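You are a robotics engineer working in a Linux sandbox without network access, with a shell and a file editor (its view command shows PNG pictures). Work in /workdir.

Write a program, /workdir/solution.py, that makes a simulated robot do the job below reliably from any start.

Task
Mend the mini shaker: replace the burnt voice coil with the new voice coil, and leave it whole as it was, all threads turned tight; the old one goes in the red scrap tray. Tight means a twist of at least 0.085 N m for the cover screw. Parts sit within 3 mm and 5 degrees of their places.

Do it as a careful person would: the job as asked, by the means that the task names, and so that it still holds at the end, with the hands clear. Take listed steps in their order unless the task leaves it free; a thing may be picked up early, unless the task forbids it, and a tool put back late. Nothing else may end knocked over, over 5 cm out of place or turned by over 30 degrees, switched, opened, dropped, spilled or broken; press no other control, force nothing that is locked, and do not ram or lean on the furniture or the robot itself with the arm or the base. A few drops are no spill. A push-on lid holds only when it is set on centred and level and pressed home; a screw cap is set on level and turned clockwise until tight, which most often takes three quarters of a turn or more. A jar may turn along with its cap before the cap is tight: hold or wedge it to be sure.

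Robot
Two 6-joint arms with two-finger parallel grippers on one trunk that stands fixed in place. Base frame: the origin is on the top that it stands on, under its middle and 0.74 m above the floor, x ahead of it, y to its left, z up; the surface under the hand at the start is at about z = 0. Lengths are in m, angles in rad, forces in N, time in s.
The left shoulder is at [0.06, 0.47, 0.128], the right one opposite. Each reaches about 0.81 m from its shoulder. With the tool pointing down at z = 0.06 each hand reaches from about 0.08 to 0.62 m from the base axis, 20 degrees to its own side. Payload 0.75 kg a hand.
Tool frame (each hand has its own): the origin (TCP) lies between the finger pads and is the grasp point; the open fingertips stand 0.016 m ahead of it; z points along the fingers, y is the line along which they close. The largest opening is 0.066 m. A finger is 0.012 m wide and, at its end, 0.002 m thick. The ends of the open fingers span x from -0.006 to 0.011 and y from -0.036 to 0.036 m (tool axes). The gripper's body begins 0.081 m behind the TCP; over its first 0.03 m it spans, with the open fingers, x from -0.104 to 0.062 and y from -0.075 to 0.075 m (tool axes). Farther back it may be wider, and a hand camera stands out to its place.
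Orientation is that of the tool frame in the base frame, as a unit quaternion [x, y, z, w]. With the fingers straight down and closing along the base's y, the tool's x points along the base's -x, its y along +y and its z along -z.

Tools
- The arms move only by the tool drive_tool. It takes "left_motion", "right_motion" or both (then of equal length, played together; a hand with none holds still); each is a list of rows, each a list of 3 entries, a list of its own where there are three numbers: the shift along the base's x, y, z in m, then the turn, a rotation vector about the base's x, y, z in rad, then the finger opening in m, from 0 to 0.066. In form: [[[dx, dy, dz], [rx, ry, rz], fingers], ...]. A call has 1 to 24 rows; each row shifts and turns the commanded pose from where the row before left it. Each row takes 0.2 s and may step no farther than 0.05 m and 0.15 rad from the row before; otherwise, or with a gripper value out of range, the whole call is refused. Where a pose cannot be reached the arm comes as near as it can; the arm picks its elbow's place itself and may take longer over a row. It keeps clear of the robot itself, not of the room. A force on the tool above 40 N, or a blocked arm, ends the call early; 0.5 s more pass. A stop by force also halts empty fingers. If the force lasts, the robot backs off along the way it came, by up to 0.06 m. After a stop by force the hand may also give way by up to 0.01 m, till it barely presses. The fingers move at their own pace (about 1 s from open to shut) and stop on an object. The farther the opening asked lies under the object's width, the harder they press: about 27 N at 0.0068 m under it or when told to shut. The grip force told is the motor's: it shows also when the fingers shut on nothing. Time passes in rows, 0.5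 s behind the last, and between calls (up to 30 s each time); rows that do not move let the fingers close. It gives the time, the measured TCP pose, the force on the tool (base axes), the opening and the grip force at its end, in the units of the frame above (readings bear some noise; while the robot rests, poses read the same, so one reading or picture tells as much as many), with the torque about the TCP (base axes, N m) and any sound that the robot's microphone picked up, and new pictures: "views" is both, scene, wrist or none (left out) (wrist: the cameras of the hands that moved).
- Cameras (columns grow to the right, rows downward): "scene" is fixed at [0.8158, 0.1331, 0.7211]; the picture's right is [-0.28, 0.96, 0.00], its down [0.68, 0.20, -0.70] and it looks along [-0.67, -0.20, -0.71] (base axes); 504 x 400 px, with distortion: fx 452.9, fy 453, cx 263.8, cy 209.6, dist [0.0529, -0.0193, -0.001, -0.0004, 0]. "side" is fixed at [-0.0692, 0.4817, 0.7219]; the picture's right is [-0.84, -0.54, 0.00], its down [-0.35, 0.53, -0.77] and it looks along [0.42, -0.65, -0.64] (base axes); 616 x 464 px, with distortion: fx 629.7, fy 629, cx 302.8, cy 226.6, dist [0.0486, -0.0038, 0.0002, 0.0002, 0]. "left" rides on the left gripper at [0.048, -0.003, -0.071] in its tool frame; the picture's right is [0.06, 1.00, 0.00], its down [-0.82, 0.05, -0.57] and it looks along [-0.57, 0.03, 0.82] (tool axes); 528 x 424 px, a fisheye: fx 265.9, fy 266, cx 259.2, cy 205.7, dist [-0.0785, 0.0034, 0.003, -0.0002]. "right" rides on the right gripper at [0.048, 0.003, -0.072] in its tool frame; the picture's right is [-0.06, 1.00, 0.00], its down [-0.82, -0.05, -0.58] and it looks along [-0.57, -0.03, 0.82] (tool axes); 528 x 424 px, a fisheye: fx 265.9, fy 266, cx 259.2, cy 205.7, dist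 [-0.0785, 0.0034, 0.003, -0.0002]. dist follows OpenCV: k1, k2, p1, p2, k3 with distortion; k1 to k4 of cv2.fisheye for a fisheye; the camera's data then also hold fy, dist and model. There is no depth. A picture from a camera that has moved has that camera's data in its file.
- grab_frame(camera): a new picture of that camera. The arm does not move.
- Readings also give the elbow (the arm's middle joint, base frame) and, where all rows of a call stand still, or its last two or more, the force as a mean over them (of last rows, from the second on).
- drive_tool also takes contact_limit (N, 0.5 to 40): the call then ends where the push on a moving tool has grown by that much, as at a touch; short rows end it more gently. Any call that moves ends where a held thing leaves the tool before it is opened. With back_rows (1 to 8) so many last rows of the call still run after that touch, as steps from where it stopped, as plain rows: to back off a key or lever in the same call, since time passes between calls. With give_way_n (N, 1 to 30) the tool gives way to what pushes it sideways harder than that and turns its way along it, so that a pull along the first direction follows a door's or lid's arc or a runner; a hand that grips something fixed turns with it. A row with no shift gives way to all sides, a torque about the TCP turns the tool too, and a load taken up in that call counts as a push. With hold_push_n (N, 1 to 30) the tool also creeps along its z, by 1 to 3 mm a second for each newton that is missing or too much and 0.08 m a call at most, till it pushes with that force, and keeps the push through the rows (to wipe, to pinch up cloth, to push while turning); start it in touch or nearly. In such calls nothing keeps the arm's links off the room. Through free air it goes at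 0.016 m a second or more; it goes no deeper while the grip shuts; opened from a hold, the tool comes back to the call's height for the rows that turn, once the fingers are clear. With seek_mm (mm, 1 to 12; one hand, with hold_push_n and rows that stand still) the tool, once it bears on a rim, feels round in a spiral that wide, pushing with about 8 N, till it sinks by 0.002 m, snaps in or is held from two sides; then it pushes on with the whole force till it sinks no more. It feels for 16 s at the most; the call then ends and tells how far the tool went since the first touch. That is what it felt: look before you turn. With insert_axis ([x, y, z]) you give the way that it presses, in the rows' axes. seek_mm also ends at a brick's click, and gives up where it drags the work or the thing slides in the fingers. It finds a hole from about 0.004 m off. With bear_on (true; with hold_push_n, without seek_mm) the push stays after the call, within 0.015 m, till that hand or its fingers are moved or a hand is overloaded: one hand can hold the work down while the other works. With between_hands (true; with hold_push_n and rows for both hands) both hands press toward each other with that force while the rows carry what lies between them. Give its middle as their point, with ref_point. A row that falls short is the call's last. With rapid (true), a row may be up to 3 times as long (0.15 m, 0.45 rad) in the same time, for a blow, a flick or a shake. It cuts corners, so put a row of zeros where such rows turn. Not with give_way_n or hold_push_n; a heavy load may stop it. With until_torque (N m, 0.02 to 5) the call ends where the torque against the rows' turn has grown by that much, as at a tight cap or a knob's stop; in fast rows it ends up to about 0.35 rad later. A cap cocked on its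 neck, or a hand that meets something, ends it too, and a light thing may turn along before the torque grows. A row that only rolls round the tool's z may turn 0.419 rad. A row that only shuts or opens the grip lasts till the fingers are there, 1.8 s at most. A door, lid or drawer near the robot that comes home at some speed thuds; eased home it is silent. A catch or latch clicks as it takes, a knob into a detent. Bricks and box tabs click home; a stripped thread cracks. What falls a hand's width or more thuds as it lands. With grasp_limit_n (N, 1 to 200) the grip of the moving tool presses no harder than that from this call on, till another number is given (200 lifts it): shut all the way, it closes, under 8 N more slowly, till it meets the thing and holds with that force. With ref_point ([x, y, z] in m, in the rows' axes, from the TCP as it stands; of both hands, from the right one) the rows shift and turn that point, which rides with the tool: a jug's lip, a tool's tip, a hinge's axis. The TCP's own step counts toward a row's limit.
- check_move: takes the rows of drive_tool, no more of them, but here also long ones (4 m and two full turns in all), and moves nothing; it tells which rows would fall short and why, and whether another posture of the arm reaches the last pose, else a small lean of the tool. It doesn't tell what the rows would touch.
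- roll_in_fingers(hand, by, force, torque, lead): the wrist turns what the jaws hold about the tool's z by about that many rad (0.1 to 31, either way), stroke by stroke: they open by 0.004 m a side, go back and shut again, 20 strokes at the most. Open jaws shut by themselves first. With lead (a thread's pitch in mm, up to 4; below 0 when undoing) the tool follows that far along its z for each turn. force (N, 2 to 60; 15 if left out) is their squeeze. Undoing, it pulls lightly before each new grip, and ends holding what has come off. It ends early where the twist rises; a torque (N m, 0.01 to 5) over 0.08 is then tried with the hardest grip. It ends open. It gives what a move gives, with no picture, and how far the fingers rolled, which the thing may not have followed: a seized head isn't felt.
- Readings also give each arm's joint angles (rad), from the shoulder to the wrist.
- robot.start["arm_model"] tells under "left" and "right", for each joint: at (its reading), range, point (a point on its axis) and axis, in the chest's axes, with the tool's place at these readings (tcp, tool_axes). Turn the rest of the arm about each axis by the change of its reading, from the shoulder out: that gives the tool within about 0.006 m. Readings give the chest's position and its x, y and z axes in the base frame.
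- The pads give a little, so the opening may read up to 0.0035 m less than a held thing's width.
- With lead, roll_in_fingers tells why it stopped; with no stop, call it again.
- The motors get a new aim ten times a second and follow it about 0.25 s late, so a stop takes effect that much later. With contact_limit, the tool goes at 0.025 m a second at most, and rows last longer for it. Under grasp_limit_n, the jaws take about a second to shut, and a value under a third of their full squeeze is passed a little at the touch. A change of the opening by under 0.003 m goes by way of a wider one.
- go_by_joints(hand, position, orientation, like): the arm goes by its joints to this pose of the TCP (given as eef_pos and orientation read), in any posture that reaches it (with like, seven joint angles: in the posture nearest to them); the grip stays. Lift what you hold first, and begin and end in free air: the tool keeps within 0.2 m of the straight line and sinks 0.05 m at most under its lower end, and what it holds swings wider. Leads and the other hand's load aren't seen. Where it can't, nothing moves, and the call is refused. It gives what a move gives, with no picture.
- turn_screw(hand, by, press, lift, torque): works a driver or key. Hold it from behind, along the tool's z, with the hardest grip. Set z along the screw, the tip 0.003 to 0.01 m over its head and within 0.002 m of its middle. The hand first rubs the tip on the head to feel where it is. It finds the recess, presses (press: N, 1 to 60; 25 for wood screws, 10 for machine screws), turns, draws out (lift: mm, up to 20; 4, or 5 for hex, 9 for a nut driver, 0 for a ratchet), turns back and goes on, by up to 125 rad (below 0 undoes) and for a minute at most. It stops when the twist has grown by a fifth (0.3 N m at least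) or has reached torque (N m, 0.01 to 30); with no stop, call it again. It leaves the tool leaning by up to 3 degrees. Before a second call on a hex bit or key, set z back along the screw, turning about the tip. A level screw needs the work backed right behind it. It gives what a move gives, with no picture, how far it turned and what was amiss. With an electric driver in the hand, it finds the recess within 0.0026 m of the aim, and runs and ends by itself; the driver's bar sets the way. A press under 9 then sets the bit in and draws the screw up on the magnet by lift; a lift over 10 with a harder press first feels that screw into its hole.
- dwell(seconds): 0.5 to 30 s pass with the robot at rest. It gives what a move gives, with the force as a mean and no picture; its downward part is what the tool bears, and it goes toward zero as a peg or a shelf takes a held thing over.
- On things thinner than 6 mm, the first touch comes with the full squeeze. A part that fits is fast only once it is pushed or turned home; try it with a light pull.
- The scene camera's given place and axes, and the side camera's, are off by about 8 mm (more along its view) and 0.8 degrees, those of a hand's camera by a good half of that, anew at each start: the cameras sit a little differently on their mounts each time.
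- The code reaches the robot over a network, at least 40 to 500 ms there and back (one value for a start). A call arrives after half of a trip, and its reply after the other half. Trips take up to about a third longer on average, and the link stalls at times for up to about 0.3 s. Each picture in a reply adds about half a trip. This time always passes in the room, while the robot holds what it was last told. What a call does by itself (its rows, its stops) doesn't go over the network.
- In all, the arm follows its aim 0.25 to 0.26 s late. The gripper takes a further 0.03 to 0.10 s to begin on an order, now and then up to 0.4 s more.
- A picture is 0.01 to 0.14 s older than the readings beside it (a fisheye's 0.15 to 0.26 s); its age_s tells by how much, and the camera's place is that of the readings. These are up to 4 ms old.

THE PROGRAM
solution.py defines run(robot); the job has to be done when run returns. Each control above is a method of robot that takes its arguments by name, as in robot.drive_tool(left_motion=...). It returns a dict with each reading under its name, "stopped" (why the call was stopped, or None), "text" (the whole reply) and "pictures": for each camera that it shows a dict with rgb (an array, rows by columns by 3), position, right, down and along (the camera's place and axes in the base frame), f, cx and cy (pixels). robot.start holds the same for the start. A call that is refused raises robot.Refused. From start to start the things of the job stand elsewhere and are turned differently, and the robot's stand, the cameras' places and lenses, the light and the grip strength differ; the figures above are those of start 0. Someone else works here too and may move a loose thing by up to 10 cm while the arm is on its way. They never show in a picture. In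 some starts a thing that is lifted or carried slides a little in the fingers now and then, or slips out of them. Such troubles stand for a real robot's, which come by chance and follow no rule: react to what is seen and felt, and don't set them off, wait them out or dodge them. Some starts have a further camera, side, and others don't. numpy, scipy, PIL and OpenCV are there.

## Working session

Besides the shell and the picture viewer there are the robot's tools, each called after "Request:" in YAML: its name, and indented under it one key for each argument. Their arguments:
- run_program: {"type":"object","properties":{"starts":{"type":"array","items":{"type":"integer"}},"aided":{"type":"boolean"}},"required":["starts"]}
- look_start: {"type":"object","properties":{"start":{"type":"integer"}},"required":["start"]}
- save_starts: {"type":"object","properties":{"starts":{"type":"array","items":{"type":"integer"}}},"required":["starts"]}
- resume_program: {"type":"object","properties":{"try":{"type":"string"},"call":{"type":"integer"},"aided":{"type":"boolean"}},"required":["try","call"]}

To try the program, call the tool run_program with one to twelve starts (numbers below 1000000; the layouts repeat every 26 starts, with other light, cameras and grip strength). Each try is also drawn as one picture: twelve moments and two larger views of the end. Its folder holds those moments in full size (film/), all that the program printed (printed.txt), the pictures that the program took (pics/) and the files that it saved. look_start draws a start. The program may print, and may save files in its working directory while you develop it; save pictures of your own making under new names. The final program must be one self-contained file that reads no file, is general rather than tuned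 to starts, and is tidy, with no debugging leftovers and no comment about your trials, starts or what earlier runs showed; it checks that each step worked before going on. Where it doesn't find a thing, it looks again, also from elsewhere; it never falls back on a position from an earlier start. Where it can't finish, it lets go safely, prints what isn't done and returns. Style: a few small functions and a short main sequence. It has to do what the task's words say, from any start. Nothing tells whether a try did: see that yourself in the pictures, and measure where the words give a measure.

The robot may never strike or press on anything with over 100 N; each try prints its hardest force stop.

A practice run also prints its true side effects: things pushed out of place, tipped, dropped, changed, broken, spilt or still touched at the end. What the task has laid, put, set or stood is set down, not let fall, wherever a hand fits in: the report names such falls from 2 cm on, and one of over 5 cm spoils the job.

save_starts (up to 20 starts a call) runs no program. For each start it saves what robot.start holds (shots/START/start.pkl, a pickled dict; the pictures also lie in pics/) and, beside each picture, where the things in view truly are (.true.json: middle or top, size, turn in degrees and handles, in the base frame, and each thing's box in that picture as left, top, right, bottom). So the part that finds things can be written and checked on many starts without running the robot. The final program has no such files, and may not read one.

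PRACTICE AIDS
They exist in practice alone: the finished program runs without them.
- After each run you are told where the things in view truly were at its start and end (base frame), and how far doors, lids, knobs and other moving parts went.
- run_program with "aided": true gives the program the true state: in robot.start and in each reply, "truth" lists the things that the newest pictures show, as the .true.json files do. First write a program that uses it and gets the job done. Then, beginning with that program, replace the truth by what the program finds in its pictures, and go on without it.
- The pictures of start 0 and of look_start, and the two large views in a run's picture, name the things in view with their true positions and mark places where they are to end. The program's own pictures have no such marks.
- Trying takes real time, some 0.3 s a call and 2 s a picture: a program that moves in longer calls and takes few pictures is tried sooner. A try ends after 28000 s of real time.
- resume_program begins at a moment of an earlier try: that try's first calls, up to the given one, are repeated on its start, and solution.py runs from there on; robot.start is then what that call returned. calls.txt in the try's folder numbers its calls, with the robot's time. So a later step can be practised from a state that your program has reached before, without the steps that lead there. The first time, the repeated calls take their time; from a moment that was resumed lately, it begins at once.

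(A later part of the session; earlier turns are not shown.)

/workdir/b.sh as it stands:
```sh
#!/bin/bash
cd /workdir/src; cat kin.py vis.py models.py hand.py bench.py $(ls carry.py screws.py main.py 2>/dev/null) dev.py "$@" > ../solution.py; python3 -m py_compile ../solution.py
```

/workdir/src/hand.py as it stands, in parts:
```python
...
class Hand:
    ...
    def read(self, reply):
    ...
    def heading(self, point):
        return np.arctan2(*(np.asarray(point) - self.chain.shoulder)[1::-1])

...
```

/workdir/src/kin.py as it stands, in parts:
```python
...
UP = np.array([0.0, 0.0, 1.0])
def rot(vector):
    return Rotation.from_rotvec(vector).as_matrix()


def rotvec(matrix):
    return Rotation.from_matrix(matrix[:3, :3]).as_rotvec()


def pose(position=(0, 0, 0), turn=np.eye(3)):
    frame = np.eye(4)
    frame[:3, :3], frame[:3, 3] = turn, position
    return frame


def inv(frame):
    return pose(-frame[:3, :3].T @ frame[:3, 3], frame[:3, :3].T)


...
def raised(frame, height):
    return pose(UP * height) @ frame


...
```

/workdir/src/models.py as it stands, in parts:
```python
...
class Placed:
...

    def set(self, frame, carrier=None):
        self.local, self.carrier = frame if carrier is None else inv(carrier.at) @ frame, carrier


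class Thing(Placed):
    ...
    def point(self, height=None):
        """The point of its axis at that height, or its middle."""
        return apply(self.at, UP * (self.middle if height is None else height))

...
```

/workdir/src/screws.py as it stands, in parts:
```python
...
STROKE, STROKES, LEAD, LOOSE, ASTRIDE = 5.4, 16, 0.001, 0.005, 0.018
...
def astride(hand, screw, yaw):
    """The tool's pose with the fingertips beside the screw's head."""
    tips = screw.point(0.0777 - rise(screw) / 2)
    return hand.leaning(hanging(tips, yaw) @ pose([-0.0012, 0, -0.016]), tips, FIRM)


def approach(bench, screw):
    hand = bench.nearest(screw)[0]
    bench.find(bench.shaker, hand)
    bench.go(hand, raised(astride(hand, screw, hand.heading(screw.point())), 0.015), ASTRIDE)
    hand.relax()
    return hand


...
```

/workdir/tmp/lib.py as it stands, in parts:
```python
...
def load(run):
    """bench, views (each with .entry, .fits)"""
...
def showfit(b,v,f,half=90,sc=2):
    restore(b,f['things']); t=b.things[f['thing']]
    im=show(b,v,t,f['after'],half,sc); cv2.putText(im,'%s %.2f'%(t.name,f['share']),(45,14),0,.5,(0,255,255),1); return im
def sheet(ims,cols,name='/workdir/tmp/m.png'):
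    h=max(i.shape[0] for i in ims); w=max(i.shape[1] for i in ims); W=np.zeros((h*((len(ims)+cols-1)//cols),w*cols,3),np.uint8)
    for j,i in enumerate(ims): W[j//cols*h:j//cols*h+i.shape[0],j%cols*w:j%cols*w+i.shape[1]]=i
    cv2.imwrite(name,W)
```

```bash
cd /workdir && cat src/t2.py src/t3.py src/t1.py; cat tmp/lib.py tmp/best.py tmp/tones.py; ls runs/029_start0 runs/029_start0/pics | head -40
```

```text
@dev
def run(robot):
    b = Bench(robot); b.wake(); b.survey(); keep('surveyed')
    for s in b.screws: undo(b, s)
    b.go(b.busy, raised(b.busy.at, .03)); keep('undone')
    park(b, b.cover); park(b, b.ring); keep('open')
    bring(b, b.old_coil, b.tray, .004 - .043); keep('empty')
    bring(b, b.new_coil, b.shaker); keep('coil')
    bring(b, b.ring, b.shaker); keep('ring')
    bring(b, b.cover, b.shaker); keep('closed')
    for s in b.screws: run_in(b, s)
    b.go(b.busy, raised(b.busy.at, .03)); keep('in')
@dev
def run(robot):
    b = Bench(robot); rng = np.random.default_rng(1)
    for x in b.hands: x.jump(lookout(x, *LOOKOUTS[0]))
    for h in b.hands:
      sg = -np.sign(h.chain.shoulder[1])
      for d in (.42, .50, .525, .535, .545):
        p = h.chain.shoulder*[1,1,0] + rot(UP*sg*1.0) @ [d,0,0] + UP*.14
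        T = hanging(p, h.heading(p)); b.go(h, T); h.settle(T); Q = []; Z = []
        for k in range(6): h.roll(2.6*(-1)**k); Q.append(h.q[2]); Z.append(h.at[2,3])
        out = []
        for k in range(6):
            T = hanging(p + np.r_[rng.normal(0,.001,2), rng.normal(0,.002)], h.heading(p)); n = robot.n; h.settle(T, .0005, .001); m = gap(T, h.at)
            out.append('%d:%.1f/%+.1f' % (robot.n - n, np.hypot(*m[:2])*1e3, m[2]*1e3))
        say(h.side[0], 'wrist %.3f q3 %.2f' % (np.linalg.norm(apply(h.at, h.wrist) - h.chain.shoulder), h.q[2]), 'span %.0f z %.1f' % (np.ptp(Q)*1e3, np.ptp(Z)*1e3), *out, 'play', (h.play[:3]*1e3).round())
@dev
def run(robot):
    b = Bench(robot); b.wake()
    for h in b.hands: say(h.side, h.offsets*1e3, mm(gap(h.fix, np.eye(4))), mm(gap(h.mount, h.told_mount)))
    b.survey(); keep('surveyed')
    for t in (b.key, b.new_coil, b.tray):
        b.find(t); say('FOUND', t.name, t.point()*1e3, np.degrees([yaw_of(t.at), t.tilt]))
    b.find(b.shaker); say('FOUND shaker', b.shaker.point()*1e3, np.degrees(yaw_of(b.shaker.at)))
import pickle,sys,glob,json,os
from PIL import Image
for f in ('kin','vis','models','hand','bench'): exec(open(f'/workdir/src/{f}.py').read())
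np.set_printoptions(precision=2, suppress=True, linewidth=200)
def mm(g): return np.r_[g[:3]*1e3, np.degrees(g[3:])].round(1)
class _R: start=pickle.load(open('/workdir/shots/0/start.pkl','rb'))
def load(run):
    """bench, views (each with .entry, .fits)"""
    run=run if run.startswith('/') else '/workdir/runs/'+run
    L=pickle.load(open(run+'/log.pkl','rb')); b=Bench(_R); V=[]
    files=sorted((f for f in glob.glob(run+'/pics/*.json') if not os.path.basename(f).startswith('000') and 'true' not in f), key=lambda f:int(os.path.basename(f).split('_')[0]))
    looks=[e for e in L if e['name']=='look']; files=files[-len(looks):]
    for e,f in zip(looks,files):
        d=json.load(open(f)); d['rgb']=np.array(Image.open(f[:-4]+'png').convert('RGB')); v=View(d); v.entry=e; v.n=e['n']; v.file=f
        v.fits=[x for x in L if x['name']=='fit' and x['n']==e['n']]
        h=b.right if e['side']=='right' else b.left; h.mount=e['mount']; h.width=e['width']; h.mask(v)
        v.frame=v.fits[0]['view'] if v.fits else e['at']@e['mount']; V.append(v)
    return b,V
def restore(b,things):
    for t,(f,c) in zip(b.things,things): t.local=f; t.carrier=None if c is None else b.things[c]
def draw(v,pts=(),box=None,sc=1,shade=True):
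    rgb=v.rgb.copy()
    if shade: rgb[v.hidden]=rgb[v.hidden]*.7+[0,0,.3]
    im=cv2.resize((rgb[:,:,::-1].clip(0,1)*255).astype(np.uint8),None,fx=sc,fy=sc,interpolation=cv2.INTER_CUBIC if sc>1 else cv2.INTER_AREA)
    for p,c in pts:
        for q in p: cv2.circle(im,tuple(np.round((q+.5)*sc-.5).astype(int)),1 if sc>1.5 else 0,c,-1)
    if box is not None:
        im=cv2.copyMakeBorder(im,1500,1500,1500,1500,cv2.BORDER_CONSTANT); b=(np.array(box)*sc+1500).astype(int); im=im[b[1]:b[3],b[0]:b[2]].copy()
    cv2.putText(im,str(v.n),(3,14),0,.5,(0,255,255),1)
    return im
def show(b,v,t,frame,half=90,sc=2):
    t.set(frame,t.carrier); cam=inv(v.frame); w=[t]+[b.cover]*(b.cover.carrier is t); m=sum((p.fallen if frame[2,2]<.5 else p.solids for p in w),[]); others=[(o.solids,cam@o.at) for o in b.things if o.at is not None and o not in w]
    P,px,N,ch=outline(v,m,cam@frame,others); off,st=find_edges(v,px,N,ch,2); c=np.round(v.project(apply(frame,UP*t.middle))).clip(0,528)
    ok=(st>.25)&(abs(off)<.8)
    return draw(v,[(px[ok],(0,255,0)),(px[~ok],(0,0,255))],None if half is None else np.r_[c-half,c+half],sc)
def showfit(b,v,f,half=90,sc=2):
    restore(b,f['things']); t=b.things[f['thing']]
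    im=show(b,v,t,f['after'],half,sc); cv2.putText(im,'%s %.2f'%(t.name,f['share']),(45,14),0,.5,(0,255,255),1); return im
def sheet(ims,cols,name='/workdir/tmp/m.png'):
    h=max(i.shape[0] for i in ims); w=max(i.shape[1] for i in ims); W=np.zeros((h*((len(ims)+cols-1)//cols),w*cols,3),np.uint8)
    for j,i in enumerate(ims): W[j//cols*h:j//cols*h+i.shape[0],j%cols*w:j%cols*w+i.shape[1]]=i
    cv2.imwrite(name,W)
import sys,re,glob
# best fit per (call, thing), other lines as they are
for run in sys.argv[1:]:
  for f in sorted(glob.glob(f'/workdir/runs/{run}/say.txt')):
    print('==',f.split('/')[-2]); best={}; out=[]
    for l in open(f):
        m=re.match(r'\[(\d+) \d+\]\s+fit (.*?) (\d\.\d\d) at',l)
        if not m: out.append(l); continue
        k=m.group(1,2)
        if k in best:
            if float(m.group(3))>best[k][1]: out[best[k][0]]=l; best[k][1]=float(m.group(3))
        else: best[k]=[len(out),float(m.group(3))]; out.append(l)
    print(re.sub(r' +',' ',''.join(out)).replace('[ ','['),end='')
exec(open('/workdir/tmp/lib.py').read())
# tones.py <thing index> <min share> runs...
I=int(sys.argv[1]); acc={}
for run in sum((sorted(glob.glob('/workdir/runs/'+p)) for p in sys.argv[3:]),[]):
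    b,V=load(run)
    for v in V:
        F=[f for f in v.fits if f['thing']==I and f['share']>float(sys.argv[2])]
        if not F: continue
        f=max(F,key=lambda f:f['share']); restore(b,f['things']); t=b.things[I]; t.set(f['after'],t.carrier); cam=inv(v.frame)
        px=v.project(apply(t.at,t.skin)); lo=px.min(0).clip(0,527).astype(int); hi=px.max(0).clip(0,[527,423]).astype(int)
        G=np.moveaxis(np.mgrid[lo[0]:hi[0]+1,lo[1]:hi[1]+1],0,-1)
        if min(G.shape[:2])<5: continue
        rays=v.rays(G.reshape(-1,2)); others=[(o.solids,cam@o.at) for o in b.things if o.at is not None and o is not t]
        depth=trace(others,rays)[0]; lab=np.full(len(rays),-1); fr=cam@t.at
        for k,s in enumerate(t.solids):
            r,face=s.hit(inv(fr)[:3,3],rays@fr[:3,:3]); n=r<depth; depth[n]=r[n]; lab[n]=k*3+face[n]
        lab=lab.reshape(G.shape[:2]); ok=v.shows(G)&(ndimage.minimum_filter(lab,3)==ndimage.maximum_filter(lab,3))
        for k in np.unique(lab[ok]):
            m=ok&(lab==k)
            if k>=0 and m.sum()>8: acc.setdefault(k,[]).append(np.median(v.rgb[G[m][:,1],G[m][:,0]],0))
for k in sorted(acc): a=np.array(acc[k]); print(k//3,k%3,b.things[I].solids[k//3].tones[k%3],np.median(a,0),'±',a.std(0),len(a))
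runs/029_start0:
calls.txt
film
film.png
log.pkl
pics
printed.txt
say.txt
solution.py
state_surveyed.pkl
state_undone.pkl

runs/029_start0/pics:
000_left.json
000_left.png
000_right.json
000_right.png
000_scene.json
000_scene.png
000_side.json
000_side.png
005_right.json
005_right.png
008_right.json
008_right.png
010_right.json
010_right.png
013_right.json
013_right.png
017_right.json
017_right.png
020_right.json
020_right.png
024_left.json
024_left.png
026_left.json
026_left.png
029_left.json
029_left.png
033_left.json
```

```bash
cd /workdir && for s in 0 11 21; do echo == $s; tail -25 runs/029_start$s/say.txt | cut -c1-200; done
```

```text
== 0
                      ~~~~^^^^^^^^^^^
  File "solution.py", line 1090, in park
    if not any(transfer(bench, thing, Placed(spot)) for spot in free_spots(bench, thing, hands or bench.nearest(thing)[:1])):
           ~~~^^^^^^^^^^^^^^^^^^^^^^^^^^^^^^^^^^^^^^^^^^^^^^^^^^^^^^^^^^^^^^^^^^^^^^^^^^^^^^^^^^^^^^^^^^^^^^^^^^^^^^^^^^^^^^
  File "solution.py", line 1090, in <genexpr>
    if not any(transfer(bench, thing, Placed(spot)) for spot in free_spots(bench, thing, hands or bench.nearest(thing)[:1])):
               ~~~~~~~~^^^^^^^^^^^^^^^^^^^^^^^^^^^^
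  File "solution.py", line 1084, in transfer
    put(bench, thing, place)
    ~~~^^^^^^^^^^^^^^^^^^^^^
  File "solution.py", line 1040, in put
    sink(bench, thing, place)
    ~~~~^^^^^^^^^^^^^^^^^^^^^
  File "solution.py", line 1299, in g
    r = f(*a, **k); say(name, *[x.name for x in a if isinstance(x, Thing)], '->', r if name != 'plan' or r is None else (r[0].side, np.round(r[1:], 2))); return r
  File "solution.py", line 1017, in sink
    look(CLOSE)
    ~~~~^^^^^^^
  File "solution.py", line 1009, in look
    view = check_hold(bench, hand)
  File "solution.py", line 982, in check_hold
    raise Trouble(f"the {thing.name} has slipped in the fingers")
<run_path>.Trouble: the flexure ring has slipped in the fingers

[271 474] END cpu 19
== 11
         ~~~~^^^^^^^^^^^^
  File "solution.py", line 1312, in run
    bring(b, b.old_coil, b.tray, .004 - .043); keep('empty')
    ~~~~~^^^^^^^^^^^^^^^^^^^^^^^^^^^^^^^^^^^^
  File "solution.py", line 1097, in bring
    if not transfer(bench, thing, place, bool(thing.period)):
           ~~~~~~~~^^^^^^^^^^^^^^^^^^^^^^^^^^^^^^^^^^^^^^^^^
  File "solution.py", line 1084, in transfer
    put(bench, thing, place)
    ~~~^^^^^^^^^^^^^^^^^^^^^
  File "solution.py", line 1040, in put
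    sink(bench, thing, place)
    ~~~~^^^^^^^^^^^^^^^^^^^^^
  File "solution.py", line 1299, in g
    r = f(*a, **k); say(name, *[x.name for x in a if isinstance(x, Thing)], '->', r if name != 'plan' or r is None else (r[0].side, np.round(r[1:], 2))); return r
  File "solution.py", line 1017, in sink
    look(CLOSE)
    ~~~~^^^^^^^
  File "solution.py", line 1009, in look
    view = check_hold(bench, hand)
  File "solution.py", line 982, in check_hold
    raise Trouble(f"the {thing.name} has slipped in the fingers")
<run_path>.Trouble: the burnt coil has slipped in the fingers

[291 473] END cpu 20
== 21
[38 84]   fit scrap tray 0.07 at [345.3 177.3  14.9] yaw 50 tilt 0.4 moved [ 2.4 -2.8 -0.1 -0.2 -0.3  4.5]
[38 84]   fit scrap tray 0.96 at [340.7 186.3   9.7] yaw 78 tilt 1.6 moved [ 0.   0.2 -0.3 -0.1  0.   0. ]
[53 107] KEPT surveyed 53
[56 114]   fit shaker 0.95 at [407.7 -46.4  37.6] yaw 117 tilt 0.1 moved [ 0.2  0.1 -0.4 -0.1 -0.1  0. ]
[61 120]   fit shaker 0.96 at [407.5 -47.   37.9] yaw 117 tilt 0.1 moved [-0.2 -0.6  0.3  0.1 -0.1 -0. ]
[61 120]   fit cover screw 0.00 at [387.3  -7.9  71.1] yaw 117 tilt 0.1 moved [ 0. -0.  0.  0.  0.  0.]
[61 120]   fit cover screw 0.00 at [387.3  -7.9  73.1] yaw 117 tilt 0.1 moved [ 0. -0.  0.  0.  0.  0.]
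[61 120]   fit cover screw 0.00 at [387.3  -7.9  75.1] yaw 117 tilt 0.1 moved [ 0. -0.  0.  0.  0.  0.]
[61 120] Traceback (most recent call last):
  File "solution.py", line 1290, in run
    try: main(Spy(robot))
         ~~~~^^^^^^^^^^^^
  File "solution.py", line 1309, in run
    for s in b.screws: undo(b, s)
                       ~~~~^^^^^^
  File "solution.py", line 1164, in undo
    loose = gauge(bench, hand, screw) > LOOSE
            ~~~~~^^^^^^^^^^^^^^^^^^^^
  File "solution.py", line 1299, in g
    r = f(*a, **k); say(name, *[x.name for x in a if isinstance(x, Thing)], '->', r if name != 'plan' or r is None else (r[0].side, np.round(r[1:], 2))); return r
  File "solution.py", line 1145, in gauge
    raise Trouble("a cover screw isn't in its hole")
<run_path>.Trouble: a cover screw isn't in its hole

[61 120] END cpu 11
```

```bash
cd /workdir && cat > tmp/lastfits.py <<'E'
exec(open('/workdir/tmp/lib.py').read())
# lastfits.py n runs...: the best fit of each thing in the last n looks
n=int(sys.argv[1]); ims=[]
for run in sys.argv[2:]:
    b,V=load(run)
    for v in V[-n:]:
        if not v.fits: continue
        I=[f['thing'] for f in v.fits]; i=I[-1] if 'first' not in os.environ else I[0]
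        f=max((f for f in v.fits if f['thing']==i),key=lambda f:f['share']); ims.append(showfit(b,v,f,90,2))
sheet(ims,min(n,4) if n>1 else 4)
E
first=1 python3 tmp/lastfits.py 3 029_start0 029_start11; cp tmp/m.png tmp/m1.png; python3 tmp/lastfits.py 2 029_start21; python3 tmp/best.py 029_start0 | tail -42 | head -22
```

```text
[246 436] fit cover 0.60 at [304.8 -275.5 11.9] yaw 70 tilt 0.0 moved [-0.1 -0. 0.1 -0.3 -0.1 0.2]
[246 436] sink cover -> None
[249 440] fit cover 0.65 at [304.4 -275.8 12.4] yaw 70 tilt 0.0 moved [-0.4 -0.3 0.5 0.1 0.3 0. ]
[249 440] sits cover -> True
[249 440] plan flexure ring -> ('right', array([1.06, 0. , 0.33]))
[252 445] fit shaker 0.95 at [271.5 -90.5 38.1] yaw 92 tilt 0.0 moved [0. -0.5 0.3 -0. -0. -0. ]
[254 447] fit shaker 0.89 at [271.6 -89.9 37.6] yaw 92 tilt 0.0 moved [0.1 0.6 -0.6 0. -0.1 0. ]
[265 465] fit flexure ring 0.78 at [270.6 -90.9 123.7] yaw 92 tilt 0.0 moved [0.1 0.2 0.1 0.1 -0.2 -0.6]
[265 465] pick flexure ring -> None
[269 471] fit flexure ring 0.78 at [151.4 18.7 63.1] yaw 112 tilt 0.0 moved [0. -0.2 0.9 1.1 -0.5 1.2]
[271 474] fit flexure ring 0.56 at [149.3 19.2 21.1] yaw 111 tilt 0.0 moved [-0.1 0.1 -0. -0.5 -0. 0.1]
[271 474] Traceback (most recent call last):
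 File "solution.py", line 1290, in run
 try: main(Spy(robot))
 ~~~~^^^^^^^^^^^^
 File "solution.py", line 1311, in run
 park(b, b.cover); park(b, b.ring); keep('open')
 ~~~~^^^^^^^^^^^
 File "solution.py", line 1090, in park
 if not any(transfer(bench, thing, Placed(spot)) for spot in free_spots(bench, thing, hands or bench.nearest(thing)[:1])):
 ~~~^^^^^^^^^^^^^^^^^^^^^^^^^^^^^^^^^^^^^^^^^^^^^^^^^^^^^^^^^^^^^^^^^^^^^^^^^^^^^^^^^^^^^^^^^^^^^^^^^^^^^^^^^^^^^^
 File "solution.py", line 1090, in <genexpr>
```

View /workdir/tmp/m1.png

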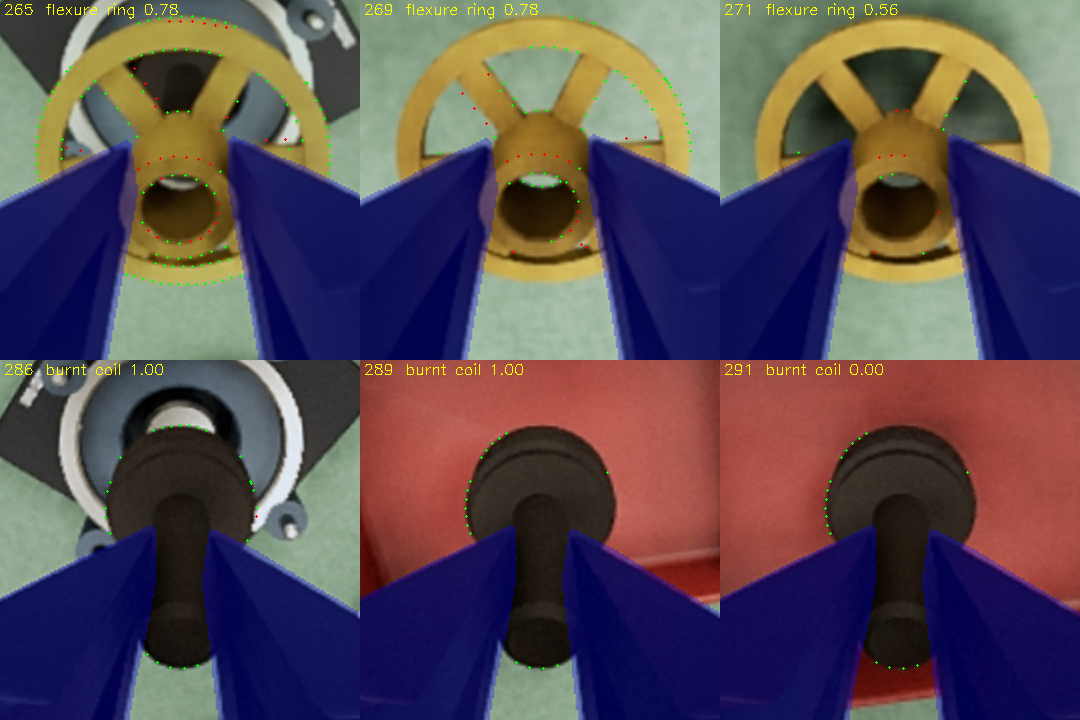

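View /workdir/tmp/m.png

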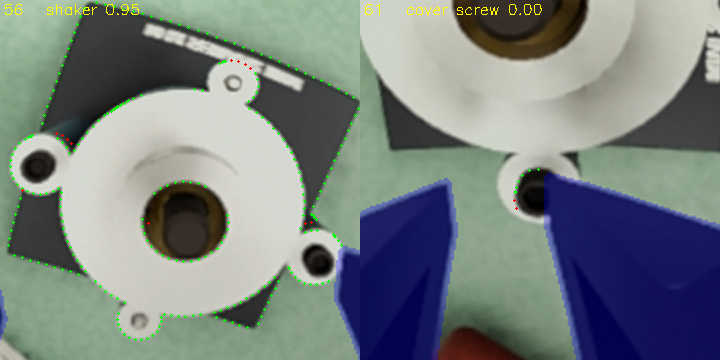

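```bash
cd /workdir && python3 - <<'E'
import pickle,numpy as np
L=pickle.load(open('runs/029_start0/log.pkl','rb'))
print([ '%.0e'%abs(np.linalg.det(e['after'][:3,:3])-1) for e in L if e['name']=='fit' and e['thing'] in (0,2)][20:])
E
python3 - <<'E'
import re
p='/workdir/src/models.py'; s=open(p).read()
s=s.replace('''    def set(self, frame, carrier=None):
        self.local, self.carrier = frame if carrier is None else inv(carrier.at) @ frame, carrier
''','''    def set(self, frame, carrier=None):
        local = frame if carrier is None else inv(carrier.at) @ frame
        self.local, self.carrier = pose(local[:3, 3], rot(rotvec(local))), carrier
''')
open(p,'w').write(s)
p='/workdir/src/screws.py'; s=open(p).read()
s=s.replace('''raised(astride(hand, screw, hand.heading(screw.point())), 0.015), ASTRIDE)''','''astride(hand, screw, hand.heading(screw.point())) @ pose(-0.015 * UP), ASTRIDE)''')
open(p,'w').write(s)
E
python3 tmp/best.py 029_start0 | grep -E "shaker|gauge" | awk '{printf "%s|", $0} /gauge/{print ""}' | cut -c1-150 | tail -28
```

```text
['1e-15', '2e-15', '1e-15', '2e-15', '8e-15', '7e-16', '1e-15', '2e-15', '3e-15', '1e-15', '6e-15', '2e-14', '6e-14', '2e-13', '6e-13', '2e-12', '5e-12', '2e-11', '5e-11', '1e-10', '4e-10', '1e-09', '4e-09', '1e-08', '3e-08', '1e-07', '3e-07', '9e-07', '3e-06', '8e-06', '2e-05', '7e-05', '2e-04', '7e-04', '2e-03', '6e-03', '2e-02', '2e-02']
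[4 6] fit shaker 0.81 at [265.3 -68.2 47.7] yaw 95 tilt 2.8 moved [1.9 8.9 9.7 2.6 1.1 -10. ]|[6 11] fit shaker 0.97 at [259.9 -77.6 38.6] yaw 95 tilt
[68 132] fit shaker 0.93 at [272.7 -85. 38. ] yaw 95 tilt 0.0 moved [0.1 -0.2 -0.3 0. -0. -0.1]|[68 132] gauge cover screw -> 0.0007107472434459098|
[74 144] fit shaker 0.92 at [272.7 -84.8 38. ] yaw 95 tilt 0.0 moved [-0. 0.2 0. -0. 0. 0.1]|[74 144] gauge cover screw -> 0.0015657701036886592|
[80 155] fit shaker 0.92 at [272.5 -84.6 37.8] yaw 95 tilt 0.1 moved [-0.1 0.2 -0.2 0. -0. -0.1]|[80 155] gauge cover screw -> 0.0024977508010254005|
[87 167] fit shaker 0.94 at [272.7 -84.9 37.9] yaw 95 tilt 0.0 moved [0.1 -0.2 0.2 -0. 0. 0.1]|[87 167] gauge cover screw -> 0.003318336045750626|
[97 184] fit shaker 0.94 at [272.7 -84.8 37.9] yaw 95 tilt 0.0 moved [0. 0.1 -0. 0. -0. 0. ]|[97 184] gauge cover screw -> 0.004151045368442743|
[104 196] fit shaker 0.94 at [272.8 -85.2 37.9] yaw 95 tilt 0.0 moved [0.1 -0.4 0. 0. 0. -0.1]|[104 196] gauge cover screw -> 0.0049701520825997094|
[112 210] fit shaker 0.92 at [272.8 -84.9 38. ] yaw 95 tilt 0.0 moved [-0.1 0.3 0.1 -0. -0. -0. ]|[112 210] gauge cover screw -> 0.0057996918560219895
[119 223] fit shaker 0.94 at [272.5 -84.9 37.8] yaw 95 tilt 0.0 moved [-0.3 0. -0.2 0. -0. 0.1]|[119 223] gauge cover screw -> 0.005480449231851203|
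[126 236] fit shaker 0.92 at [272.6 -84.6 38. ] yaw 95 tilt 0.0 moved [0.1 0.3 0.2 0. -0. 0. ]|[126 236] gauge cover screw -> 0.006062982372402614|
[136 256] fit shaker 0.97 at [273. -85.7 38.1] yaw 95 tilt 0.0 moved [0.4 -1.1 0.1 -0. 0. -0. ]|[141 263] fit shaker 0.97 at [271.5 -85.4 38. ] yaw 95
[154 286] fit shaker 0.95 at [271.5 -85.5 38.2] yaw 95 tilt 0.3 moved [-0. -0.1 0.2 -0. 0. -0.1]|[154 286] gauge cover screw -> 0.0006340966727357833|
[162 300] fit shaker 0.96 at [271.3 -86.8 38.1] yaw 94 tilt 0.3 moved [-0.2 -1.3 -0. 0. 0. -0.8]|[162 300] gauge cover screw -> 0.0015546712863275063|
[169 312] fit shaker 0.95 at [271.3 -87.5 38.1] yaw 93 tilt 0.3 moved [0. -0.7 -0. -0. 0. -0.7]|[169 312] gauge cover screw -> 0.0023857333362670248|
[177 326] fit shaker 0.97 at [271.2 -87.8 38. ] yaw 93 tilt 0.3 moved [-0.2 -0.3 -0.1 0. -0. -0.1]|[177 326] gauge cover screw -> 0.003314167728594747
[185 340] fit shaker 0.96 at [270.8 -89.1 38.1] yaw 92 tilt 0.3 moved [-0.4 -1.3 0.2 -0. 0. -0.9]|[185 340] gauge cover screw -> 0.00430157222885906|
[195 356] fit shaker 0.96 at [270.9 -89. 38.3] yaw 92 tilt 0.3 moved [0.1 0.1 0.1 0. -0. 0. ]|[195 356] gauge cover screw -> 0.005103140587299556|
[203 370] fit shaker 0.96 at [270.9 -90.1 38. ] yaw 92 tilt 0.3 moved [-0.1 -1.1 -0.2 -0. -0. -0.6]|[203 370] gauge cover screw -> 0.00589712551622111
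[210 382] fit shaker 0.96 at [270.9 -90.1 38. ] yaw 92 tilt 0.3 moved [0. -0. 0. -0. 0. -0.]|[210 382] gauge cover screw -> 0.005402771694177453|
[220 401] fit shaker 0.97 at [271.7 -90.4 38.1] yaw 92 tilt 0.0 moved [0.8 -0.3 0. 0. -0.3 0.1]|[222 403] fit shaker 0.91 at [271.5 -90. 37.8] yaw 92 
```

```bash
cd /workdir && sed -i 's/pose(\[-0.0012, 0, -0.016\])/pose([-0.0004, 0, -0.016])/' src/screws.py && ./b.sh t2.py
```

```text
(no output)
```

Request:
run_program:
  starts: [0,11,21,4]

```text
start 0: the program ran to its end; ended at 261 s after 145 calls; force stops 0; side effects: ms screw0 is still touched; picture: runs/030_start0/film.png
truly, at the start (base frame, m): mini shaker body middle [0.27, -0.082, 0.038], turned -85.0 degrees; new voice coil middle [0.413, -0.189, 0.031], turned -14.0 degrees; flexure ring middle [0.27, -0.082, 0.072], turned -85.0 degrees; shaker cover middle [0.27, -0.082, 0.079], turned -85.0 degrees; cover screw middle [0.266, -0.038, 0.07], turned -85.0 degrees; cover screw middle [0.274, -0.126, 0.07], turned -85.0 degrees; burnt voice coil middle [0.27, -0.082, 0.074], turned -85.0 degrees; red scrap tray top [0.381, 0.163, 0.004], turned -81.0 degrees; red scrap tray middle [0.381, 0.163, 0.015], turned -81.0 degrees; shaker leaflet middle [0.581, -0.051, 0.133], turned -96.0 degrees; t-handle hex key middle [0.373, -0.444, 0.059], turned 6.0 degrees; spares board middle [0.349, -0.406, 0.02], turned -84.0 degrees; blue shop towel middle [0.35, 0.438, 0.016], its own corners [[0.361, 0.476, 0.001], [0.429, 0.432, 0.019], [0.403, 0.453, 0.019], [0.229, 0.484, 0.001]], 29% lying open; red shop towel middle [0.62, 0.306, 0.023], its own corners [[0.692, 0.294, 0.011], [0.677, 0.224, 0.001], [0.648, 0.249, 0.02], [0.576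, 0.405, 0.001]], 21% lying open
truly, at the end (base frame, m): mini shaker body middle [0.264, -0.073, 0.038], turned -94.0 degrees; new voice coil middle [0.413, -0.189, 0.031], turned -14.0 degrees; flexure ring middle [0.264, -0.073, 0.072], turned -94.0 degrees; shaker cover middle [0.264, -0.073, 0.079], turned -94.0 degrees; cover screw middle [0.267, -0.029, 0.076], turned -60.0 degrees; cover screw middle [0.261, -0.117, 0.07], turned -94.0 degrees; burnt voice coil middle [0.264, -0.073, 0.074], turned -94.0 degrees; red scrap tray top [0.381, 0.163, 0.004], turned -81.0 degrees; red scrap tray middle [0.381, 0.163, 0.015], turned -81.0 degrees; blue shop towel middle [0.35, 0.438, 0.016], its own corners [[0.361, 0.476, 0.001], [0.429, 0.432, 0.019], [0.403, 0.453, 0.019], [0.229, 0.484, 0.001]], 29% lying open; shaker leaflet middle [0.581, -0.051, 0.133], turned -96.0 degrees; spares board middle [0.349, -0.406, 0.02], turned -84.0 degrees; t-handle hex key middle [0.373, -0.444, 0.059], turned 6.0 degrees
  ~~~~^^^^^^^^^^^^
  File "solution.py", line 1310, in run
    for s in b.screws: undo(b, s)
                       ~~~~^^^^^^
  File "solution.py", line 1165, in undo
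    loose = gauge(bench, hand, screw) > LOOSE
            ~~~~~^^^^^^^^^^^^^^^^^^^^
  File "solution.py", line 1300, in g
    r = f(*a, **k); say(name, *[x.name for x in a if isinstance(x, Thing)], '->', r if name != 'plan' or r is None else (r[0].side, np.round(r[1:], 2))); return r
  File "solution.py", line 1146, in gauge
    raise Trouble("a cover screw isn't in its hole")
<run_path>.Trouble: a cover screw isn't in its hole

start 11: the program ran to its end; ended at 1048 s after 726 calls; force stops 0; side effects: none; picture: runs/030_start11/film.png
truly, at the start (base frame, m): mini shaker body middle [0.318, 0.073, 0.038], turned -94.0 degrees; new voice coil middle [0.385, -0.199, 0.039], turned 164.0 degrees; shaker cover middle [0.318, 0.073, 0.079], turned -94.0 degrees; cover screw middle [0.321, 0.117, 0.07], turned -94.0 degrees; cover screw middle [0.316, 0.029, 0.07], turned -94.0 degrees; burnt voice coil middle [0.318, 0.073, 0.074], turned -94.0 degrees; red scrap tray top [0.3, 0.374, 0.004], turned -97.0 degrees; red lead middle [0.412, -0.47, 0.003]; yellow lead middle [0.412, -0.494, 0.003]; green lead middle [0.412, -0.518, 0.003]; blue lead middle [0.412, -0.542, 0.003]; white lead middle [0.412, -0.566, 0.003]; red shop towel middle [0.57, 0.406, 0.023], its own corners [[0.642, 0.394, 0.011], [0.627, 0.324, 0.001], [0.598, 0.349, 0.02], [0.526, 0.506, 0.001]], 21% lying open; t-handle hex key middle [0.305, -0.265, 0.059], turned -38.0 degrees; red scrap tray middle [0.3, 0.374, 0.015], turned -97.0 degrees; orange t-shirt middle [0.571, -0.327, 0.03], its own corners (two of the hem, then the upper outer ends) [[0.539, -0.338, 0.009], [0.565, -0.345, 0.001], [0.629, -0.413, 0.001], [0.544, -0.227, 0.002]], the middle of its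 top edge [0.615, -0.31, 0.002], 22% lying open
truly, at the end (base frame, m): mini shaker body middle [0.316, 0.08, 0.038], turned -89.0 degrees; new voice coil middle [0.316, 0.079, 0.074], turned 147.0 degrees; flexure ring middle [0.316, 0.08, 0.072], turned -89.0 degrees; shaker cover middle [0.316, 0.08, 0.079], turned -89.0 degrees; cover screw middle [0.315, 0.124, 0.07], turned 130.0 degrees; cover screw middle [0.316, 0.036, 0.071], turned 175.0 degrees; burnt voice coil middle [0.3, 0.374, 0.035], turned -60.0 degrees; red scrap tray top [0.301, 0.374, 0.004], turned -97.0 degrees; shaker leaflet middle [0.548, 0.002, 0.133], turned -91.0 degrees; t-handle hex key middle [0.305, -0.265, 0.059], turned -38.0 degrees; red plug middle [0.169, -0.472, 0.007], turned 90.0 degrees; yellow plug middle [0.169, -0.496, 0.007], turned 90.0 degrees; green plug middle [0.169, -0.52, 0.007], turned 90.0 degrees; spares board middle [0.314, -0.221, 0.02], turned -128.0 degrees; blue plug middle [0.169, -0.54, 0.007], turned -90.0 degrees; white plug middle [0.169, -0.568, 0.007], turned 90.0 degrees

start 21: the program ran to its end; ended at 443 s after 248 calls; force stops 0; side effects: ms cover is still touched; picture: runs/030_start21/film.png
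truly, at the start (base frame, m): mini shaker body middle [0.41, -0.047, 0.038], turned -62.0 degrees; new voice coil middle [0.291, -0.385, 0.039], turned 82.0 degrees; shaker cover middle [0.41, -0.047, 0.079], turned -62.0 degrees; cover screw middle [0.389, -0.008, 0.07], turned -62.0 degrees; cover screw middle [0.43, -0.086, 0.07], turned -62.0 degrees; burnt voice coil middle [0.41, -0.047, 0.074], turned -62.0 degrees; red scrap tray top [0.341, 0.181, 0.004], turned -102.0 degrees; red scrap tray middle [0.341, 0.181, 0.015], turned -102.0 degrees; t-handle hex key middle [0.35, -0.443, 0.059], turned -7.0 degrees; spares board middle [0.335, -0.401, 0.02], turned -97.0 degrees; shaker leaflet middle [0.626, -0.038, 0.133], turned -92.0 degrees; blue shop towel middle [0.35, 0.438, 0.016], its own corners [[0.361, 0.476, 0.001], [0.429, 0.432, 0.019], [0.403, 0.453, 0.019], [0.229, 0.484, 0.001]], 29% lying open; red shop towel middle [0.62, 0.306, 0.023], its own corners [[0.692, 0.294, 0.011], [0.677, 0.224, 0.001], [0.648, 0.249, 0.02], [0.576, 0.405, 0.001]], 21% lying open
truly, at the end (base frame, m): mini shaker body middle [0.407, -0.047, 0.038], turned -60.0 degrees; new voice coil middle [0.291, -0.385, 0.039], turned 82.0 degrees; flexure ring middle [0.407, -0.047, 0.072], turned -60.0 degrees; shaker cover middle [0.407, -0.047, 0.079], turned -60.0 degrees; cover screw middle [0.385, -0.009, 0.076], turned 66.0 degrees; cover screw middle [0.429, -0.085, 0.076], turned 100.0 degrees; burnt voice coil middle [0.407, -0.047, 0.074], turned -60.0 degrees; red scrap tray top [0.341, 0.181, 0.004], turned -102.0 degrees; shaker leaflet middle [0.626, -0.038, 0.133], turned -92.0 degrees; red scrap tray middle [0.341, 0.181, 0.015], turned -102.0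 degrees; blue shop towel middle [0.35, 0.438, 0.016], its own corners [[0.361, 0.476, 0.001], [0.429, 0.432, 0.019], [0.403, 0.453, 0.019], [0.229, 0.484, 0.001]], 29% lying open; spares board middle [0.335, -0.401, 0.02], turned -97.0 degrees; t-handle hex key middle [0.35, -0.443, 0.059], turned -7.0 degrees; red shop towel middle [0.62, 0.306, 0.023], its own corners [[0.692, 0.294, 0.011], [0.677, 0.224, 0.001], [0.648, 0.249, 0.02], [0.576, 0.405, 0.001]], 21% lying open; orange t-shirt middle [0.621, -0.427, 0.03], its own corners (two of the hem, then the upper outer ends) [[0.589, -0.438, 0.009], [0.614, -0.445, 0.001], [0.679, -0.513, 0.001], [0.594, -0.327, 0.002]], the middle of its top edge [0.664, -0.41, 0.002], 22% lying open
):
               ~~~~~~~~^^^^^^^^^^^^^^^^^^^^^^^^^^^^
  File "solution.py", line 1084, in transfer
    pick(bench, hand, thing, lambda: gripping(thing, thing.at, yaw, pitch))
    ~~~~^^^^^^^^^^^^^^^^^^^^^^^^^^^^^^^^^^^^^^^^^^^^^^^^^^^^^^^^^^^^^^^^^^^
  File "solution.py", line 1300, in g
    r = f(*a, **k); say(name, *[x.name for x in a if isinstance(x, Thing)], '->', r if name != 'plan' or r is None else (r[0].side, np.round(r[1:], 2))); return r
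  File "solution.py", line 995, in pick
    raise Trouble(f"the fingers missed the {thing.name}")
<run_path>.Trouble: the fingers missed the cover

start 4: the program ran to its end; ended at 920 s after 659 calls; force stops 0; side effects: none; picture: runs/030_start4/film.png
truly, at the start (base frame, m): mini shaker body middle [0.286, -0.109, 0.038], turned -123.0 degrees; new voice coil middle [0.375, -0.261, 0.031], turned -23.0 degrees; flexure ring middle [0.286, -0.109, 0.072], turned -123.0 degrees; shaker cover middle [0.286, -0.109, 0.079], turned -123.0 degrees; cover screw middle [0.31, -0.072, 0.07], turned -123.0 degrees; cover screw middle [0.262, -0.146, 0.07], turned -123.0 degrees; burnt voice coil middle [0.286, -0.109, 0.074], turned -123.0 degrees; red scrap tray top [0.365, 0.165, 0.004], turned -121.0 degrees; red scrap tray middle [0.365, 0.165, 0.015], turned -121.0 degrees; t-handle hex key middle [0.376, -0.424, 0.059], turned 14.0 degrees; spares board middle [0.347, -0.39, 0.02], turned -76.0 degrees; shaker leaflet middle [0.587, -0.033, 0.133], turned -82.0 degrees; orange t-shirt middle [0.621, -0.427, 0.03], its own corners (two of the hem, then the upper outer ends) [[0.589, -0.438, 0.009], [0.614, -0.445, 0.001], [0.679, -0.513, 0.001], [0.594, -0.327, 0.002]], the middle of its top edge [0.664, -0.41, 0.002], 22% lying open; red shop towel middle [0.62, 0.306, 0.023], its own corners [[0.692, 0.294, 0.011], [0.677, 0.224, 0.001], [0.648, 0.249, 0.02], [0.576, 0.405, 0.001]], 21% lying open; blue shop towel middle [0.35, 0.438, 0.016], its own corners [[0.361, 0.476, 0.001], [0.429, 0.432, 0.019], [0.403, 0.453, 0.019], [0.229, 0.484, 0.001]], 29% lying open; red lead middle [0.462, -0.571, 0.003]
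truly, at the end (base frame, m): mini shaker body middle [0.285, -0.108, 0.038], turned -125.0 degrees; new voice coil middle [0.285, -0.108, 0.074], turned -1.0 degrees; flexure ring middle [0.285, -0.108, 0.072], turned -123.0 degrees; shaker cover middle [0.285, -0.108, 0.079], turned -124.0 degrees; cover screw middle [0.31, -0.072, 0.07], turned 39.0 degrees; cover screw middle [0.26, -0.144, 0.07], turned 58.0 degrees; burnt voice coil middle [0.368, 0.162, 0.035], turned -95.0 degrees; red scrap tray top [0.365, 0.165, 0.004], turned -121.0 degrees; spares board middle [0.347, -0.39, 0.02], turned -76.0 degrees; blue shop towel middle [0.35, 0.438, 0.016], its own corners [[0.361, 0.476, 0.001], [0.429, 0.432, 0.019], [0.403, 0.453, 0.019], [0.229, 0.484, 0.001]], 29% lying open; t-handle hex key middle [0.376, -0.424, 0.059], turned 14.0 degrees; shaker leaflet middle [0.587, -0.033, 0.133], turned -82.0 degrees; red scrap tray middle [0.365, 0.165, 0.015], turned -121.0 degrees; red plug middle [0.219, -0.572, 0.007], turned 90.0 degrees
n run
    try: main(Spy(robot))
         ~~~~^^^^^^^^^^^^
  File "solution.py", line 1317, in run
    for s in b.screws: run_in(b, s)
                       ~~~~~~^^^^^^
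  File "solution.py", line 1175, in run_in
    height = gauge(bench, hand, screw)
  File "solution.py", line 1300, in g
    r = f(*a, **k); say(name, *[x.name for x in a if isinstance(x, Thing)], '->', r if name != 'plan' or r is None else (r[0].side, np.round(r[1:], 2))); return r
  File "solution.py", line 1146, in gauge
    raise Trouble("a cover screw isn't in its hole")
<run_path>.Trouble: a cover screw isn't in its hole
```

```bash
cd /workdir; python3 tmp/lastfits.py 4 030_start0 030_start4 030_start21; for s in 0 4 21; do python3 tmp/best.py 030_start$s | grep -vE "^ |Trace" | tail -12 | cut -c1-130; done
```

```text
[125 230] fit cover screw 0.95 at [269.3 -40.9 76.1] yaw 95 tilt 0.1 moved [0.3 0. 3.1 -0. 0. 0. ]
[125 230] gauge cover screw -> 0.006061505463555628
[129 239] STOPPED stopped in row 8 (right hand): the held thing left the tool; the commanded pose is now the measured one
[132 241] fit shaker 0.95 at [273. -82.8 37.8] yaw 94 tilt 0.1 moved [0.4 2. 0.1 0. 0. -1.2]
[132 241] fit cover screw 0.79 at [270. -38.9 78. ] yaw 94 tilt 0.1 moved [-0.3 0. 2.8 -0. -0. -0. ]
[132 241] gauge cover screw -> 0.007818308911916637
[142 258] STOPPED stopped in row 4 (right hand): the held thing left the tool; the commanded pose is now the measured one
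[145 261] fit shaker 0.96 at [267. -75.7 37.6] yaw 85 tilt 0.1 moved [-6. 7.1 -0.2 -0. -0. -8.3]
[145 261] fit cover screw 0.00 at [270.6 -31.8 70.9] yaw 85 tilt 0.1 moved [0. 0. -0. 0. 0. -0.]
<run_path>.Trouble: a cover screw isn't in its hole

[145 261] END cpu 13
[635 881] gauge cover screw -> 0.002059180136197515
[643 894] fit shaker 0.98 at [271.8 -102.1 38.2] yaw 59 tilt 0.4 moved [-0.4 -0.4 0.1 -0. 0. 0.4]
[643 894] fit cover screw 1.00 at [249.3 -139.5 71.8] yaw 59 tilt 0.4 moved [-0.1 0.2 0.2 -0. -0. 0. ]
[643 894] gauge cover screw -> 0.0011791332746312272
[650 906] fit shaker 0.97 at [272.4 -102.9 38.1] yaw 59 tilt 0.3 moved [0.6 -0.8 -0.1 -0.1 -0.2 -0.2]
[650 906] fit cover screw 1.00 at [249.7 -140.2 71.1] yaw 59 tilt 0.3 moved [-0.1 0.3 -0.5 -0. -0. 0. ]
[650 906] gauge cover screw -> 0.0005066360216456577
[659 920] fit shaker 0.98 at [271.4 -100.5 38.1] yaw 57 tilt 0.4 moved [-1. 2.3 -0.1 0.1 0.1 -1.9]
[659 920] fit cover screw 0.00 at [247.5 -137.4 71.5] yaw 57 tilt 0.4 moved [0. 0. 0. -0. 0. -0.]
<run_path>.Trouble: a cover screw isn't in its hole

[659 920] END cpu 38
[218 392] fit cover screw 0.94 at [426.8 -84.8 76.9] yaw 119 tilt 0.4 moved [-0.3 -0.2 1.3 0. -0. -0. ]
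[218 392] gauge cover screw -> 0.006293452858287052
[225 405] fit shaker 0.98 at [405.3 -45.8 38.4] yaw 119 tilt 0.4 moved [-0.3 0.2 -0.1 0. 0. -0.1]
[225 405] fit cover screw 0.88 at [426.7 -84.5 76.6] yaw 119 tilt 0.4 moved [-0.1 -0.1 3.2 0. -0. -0. ]
[225 405] gauge cover screw -> 0.00615326142359929
[234 420] KEPT undone 234
[234 420] plan cover -> ('right', array([0.89, 0.1 , -0.06]))
[238 428] fit shaker 0.95 at [405. -46.7 38. ] yaw 119 tilt 0.1 moved [-0.4 -0.9 -0.4 -0.3 -0.3 0.4]
[240 430] fit shaker 0.98 at [404.8 -47. 38.2] yaw 119 tilt 0.1 moved [-0.1 -0.4 0.1 0. 0. -0.2]
<run_path>.Trouble: the fingers missed the cover

[248 443] END cpu 20
```

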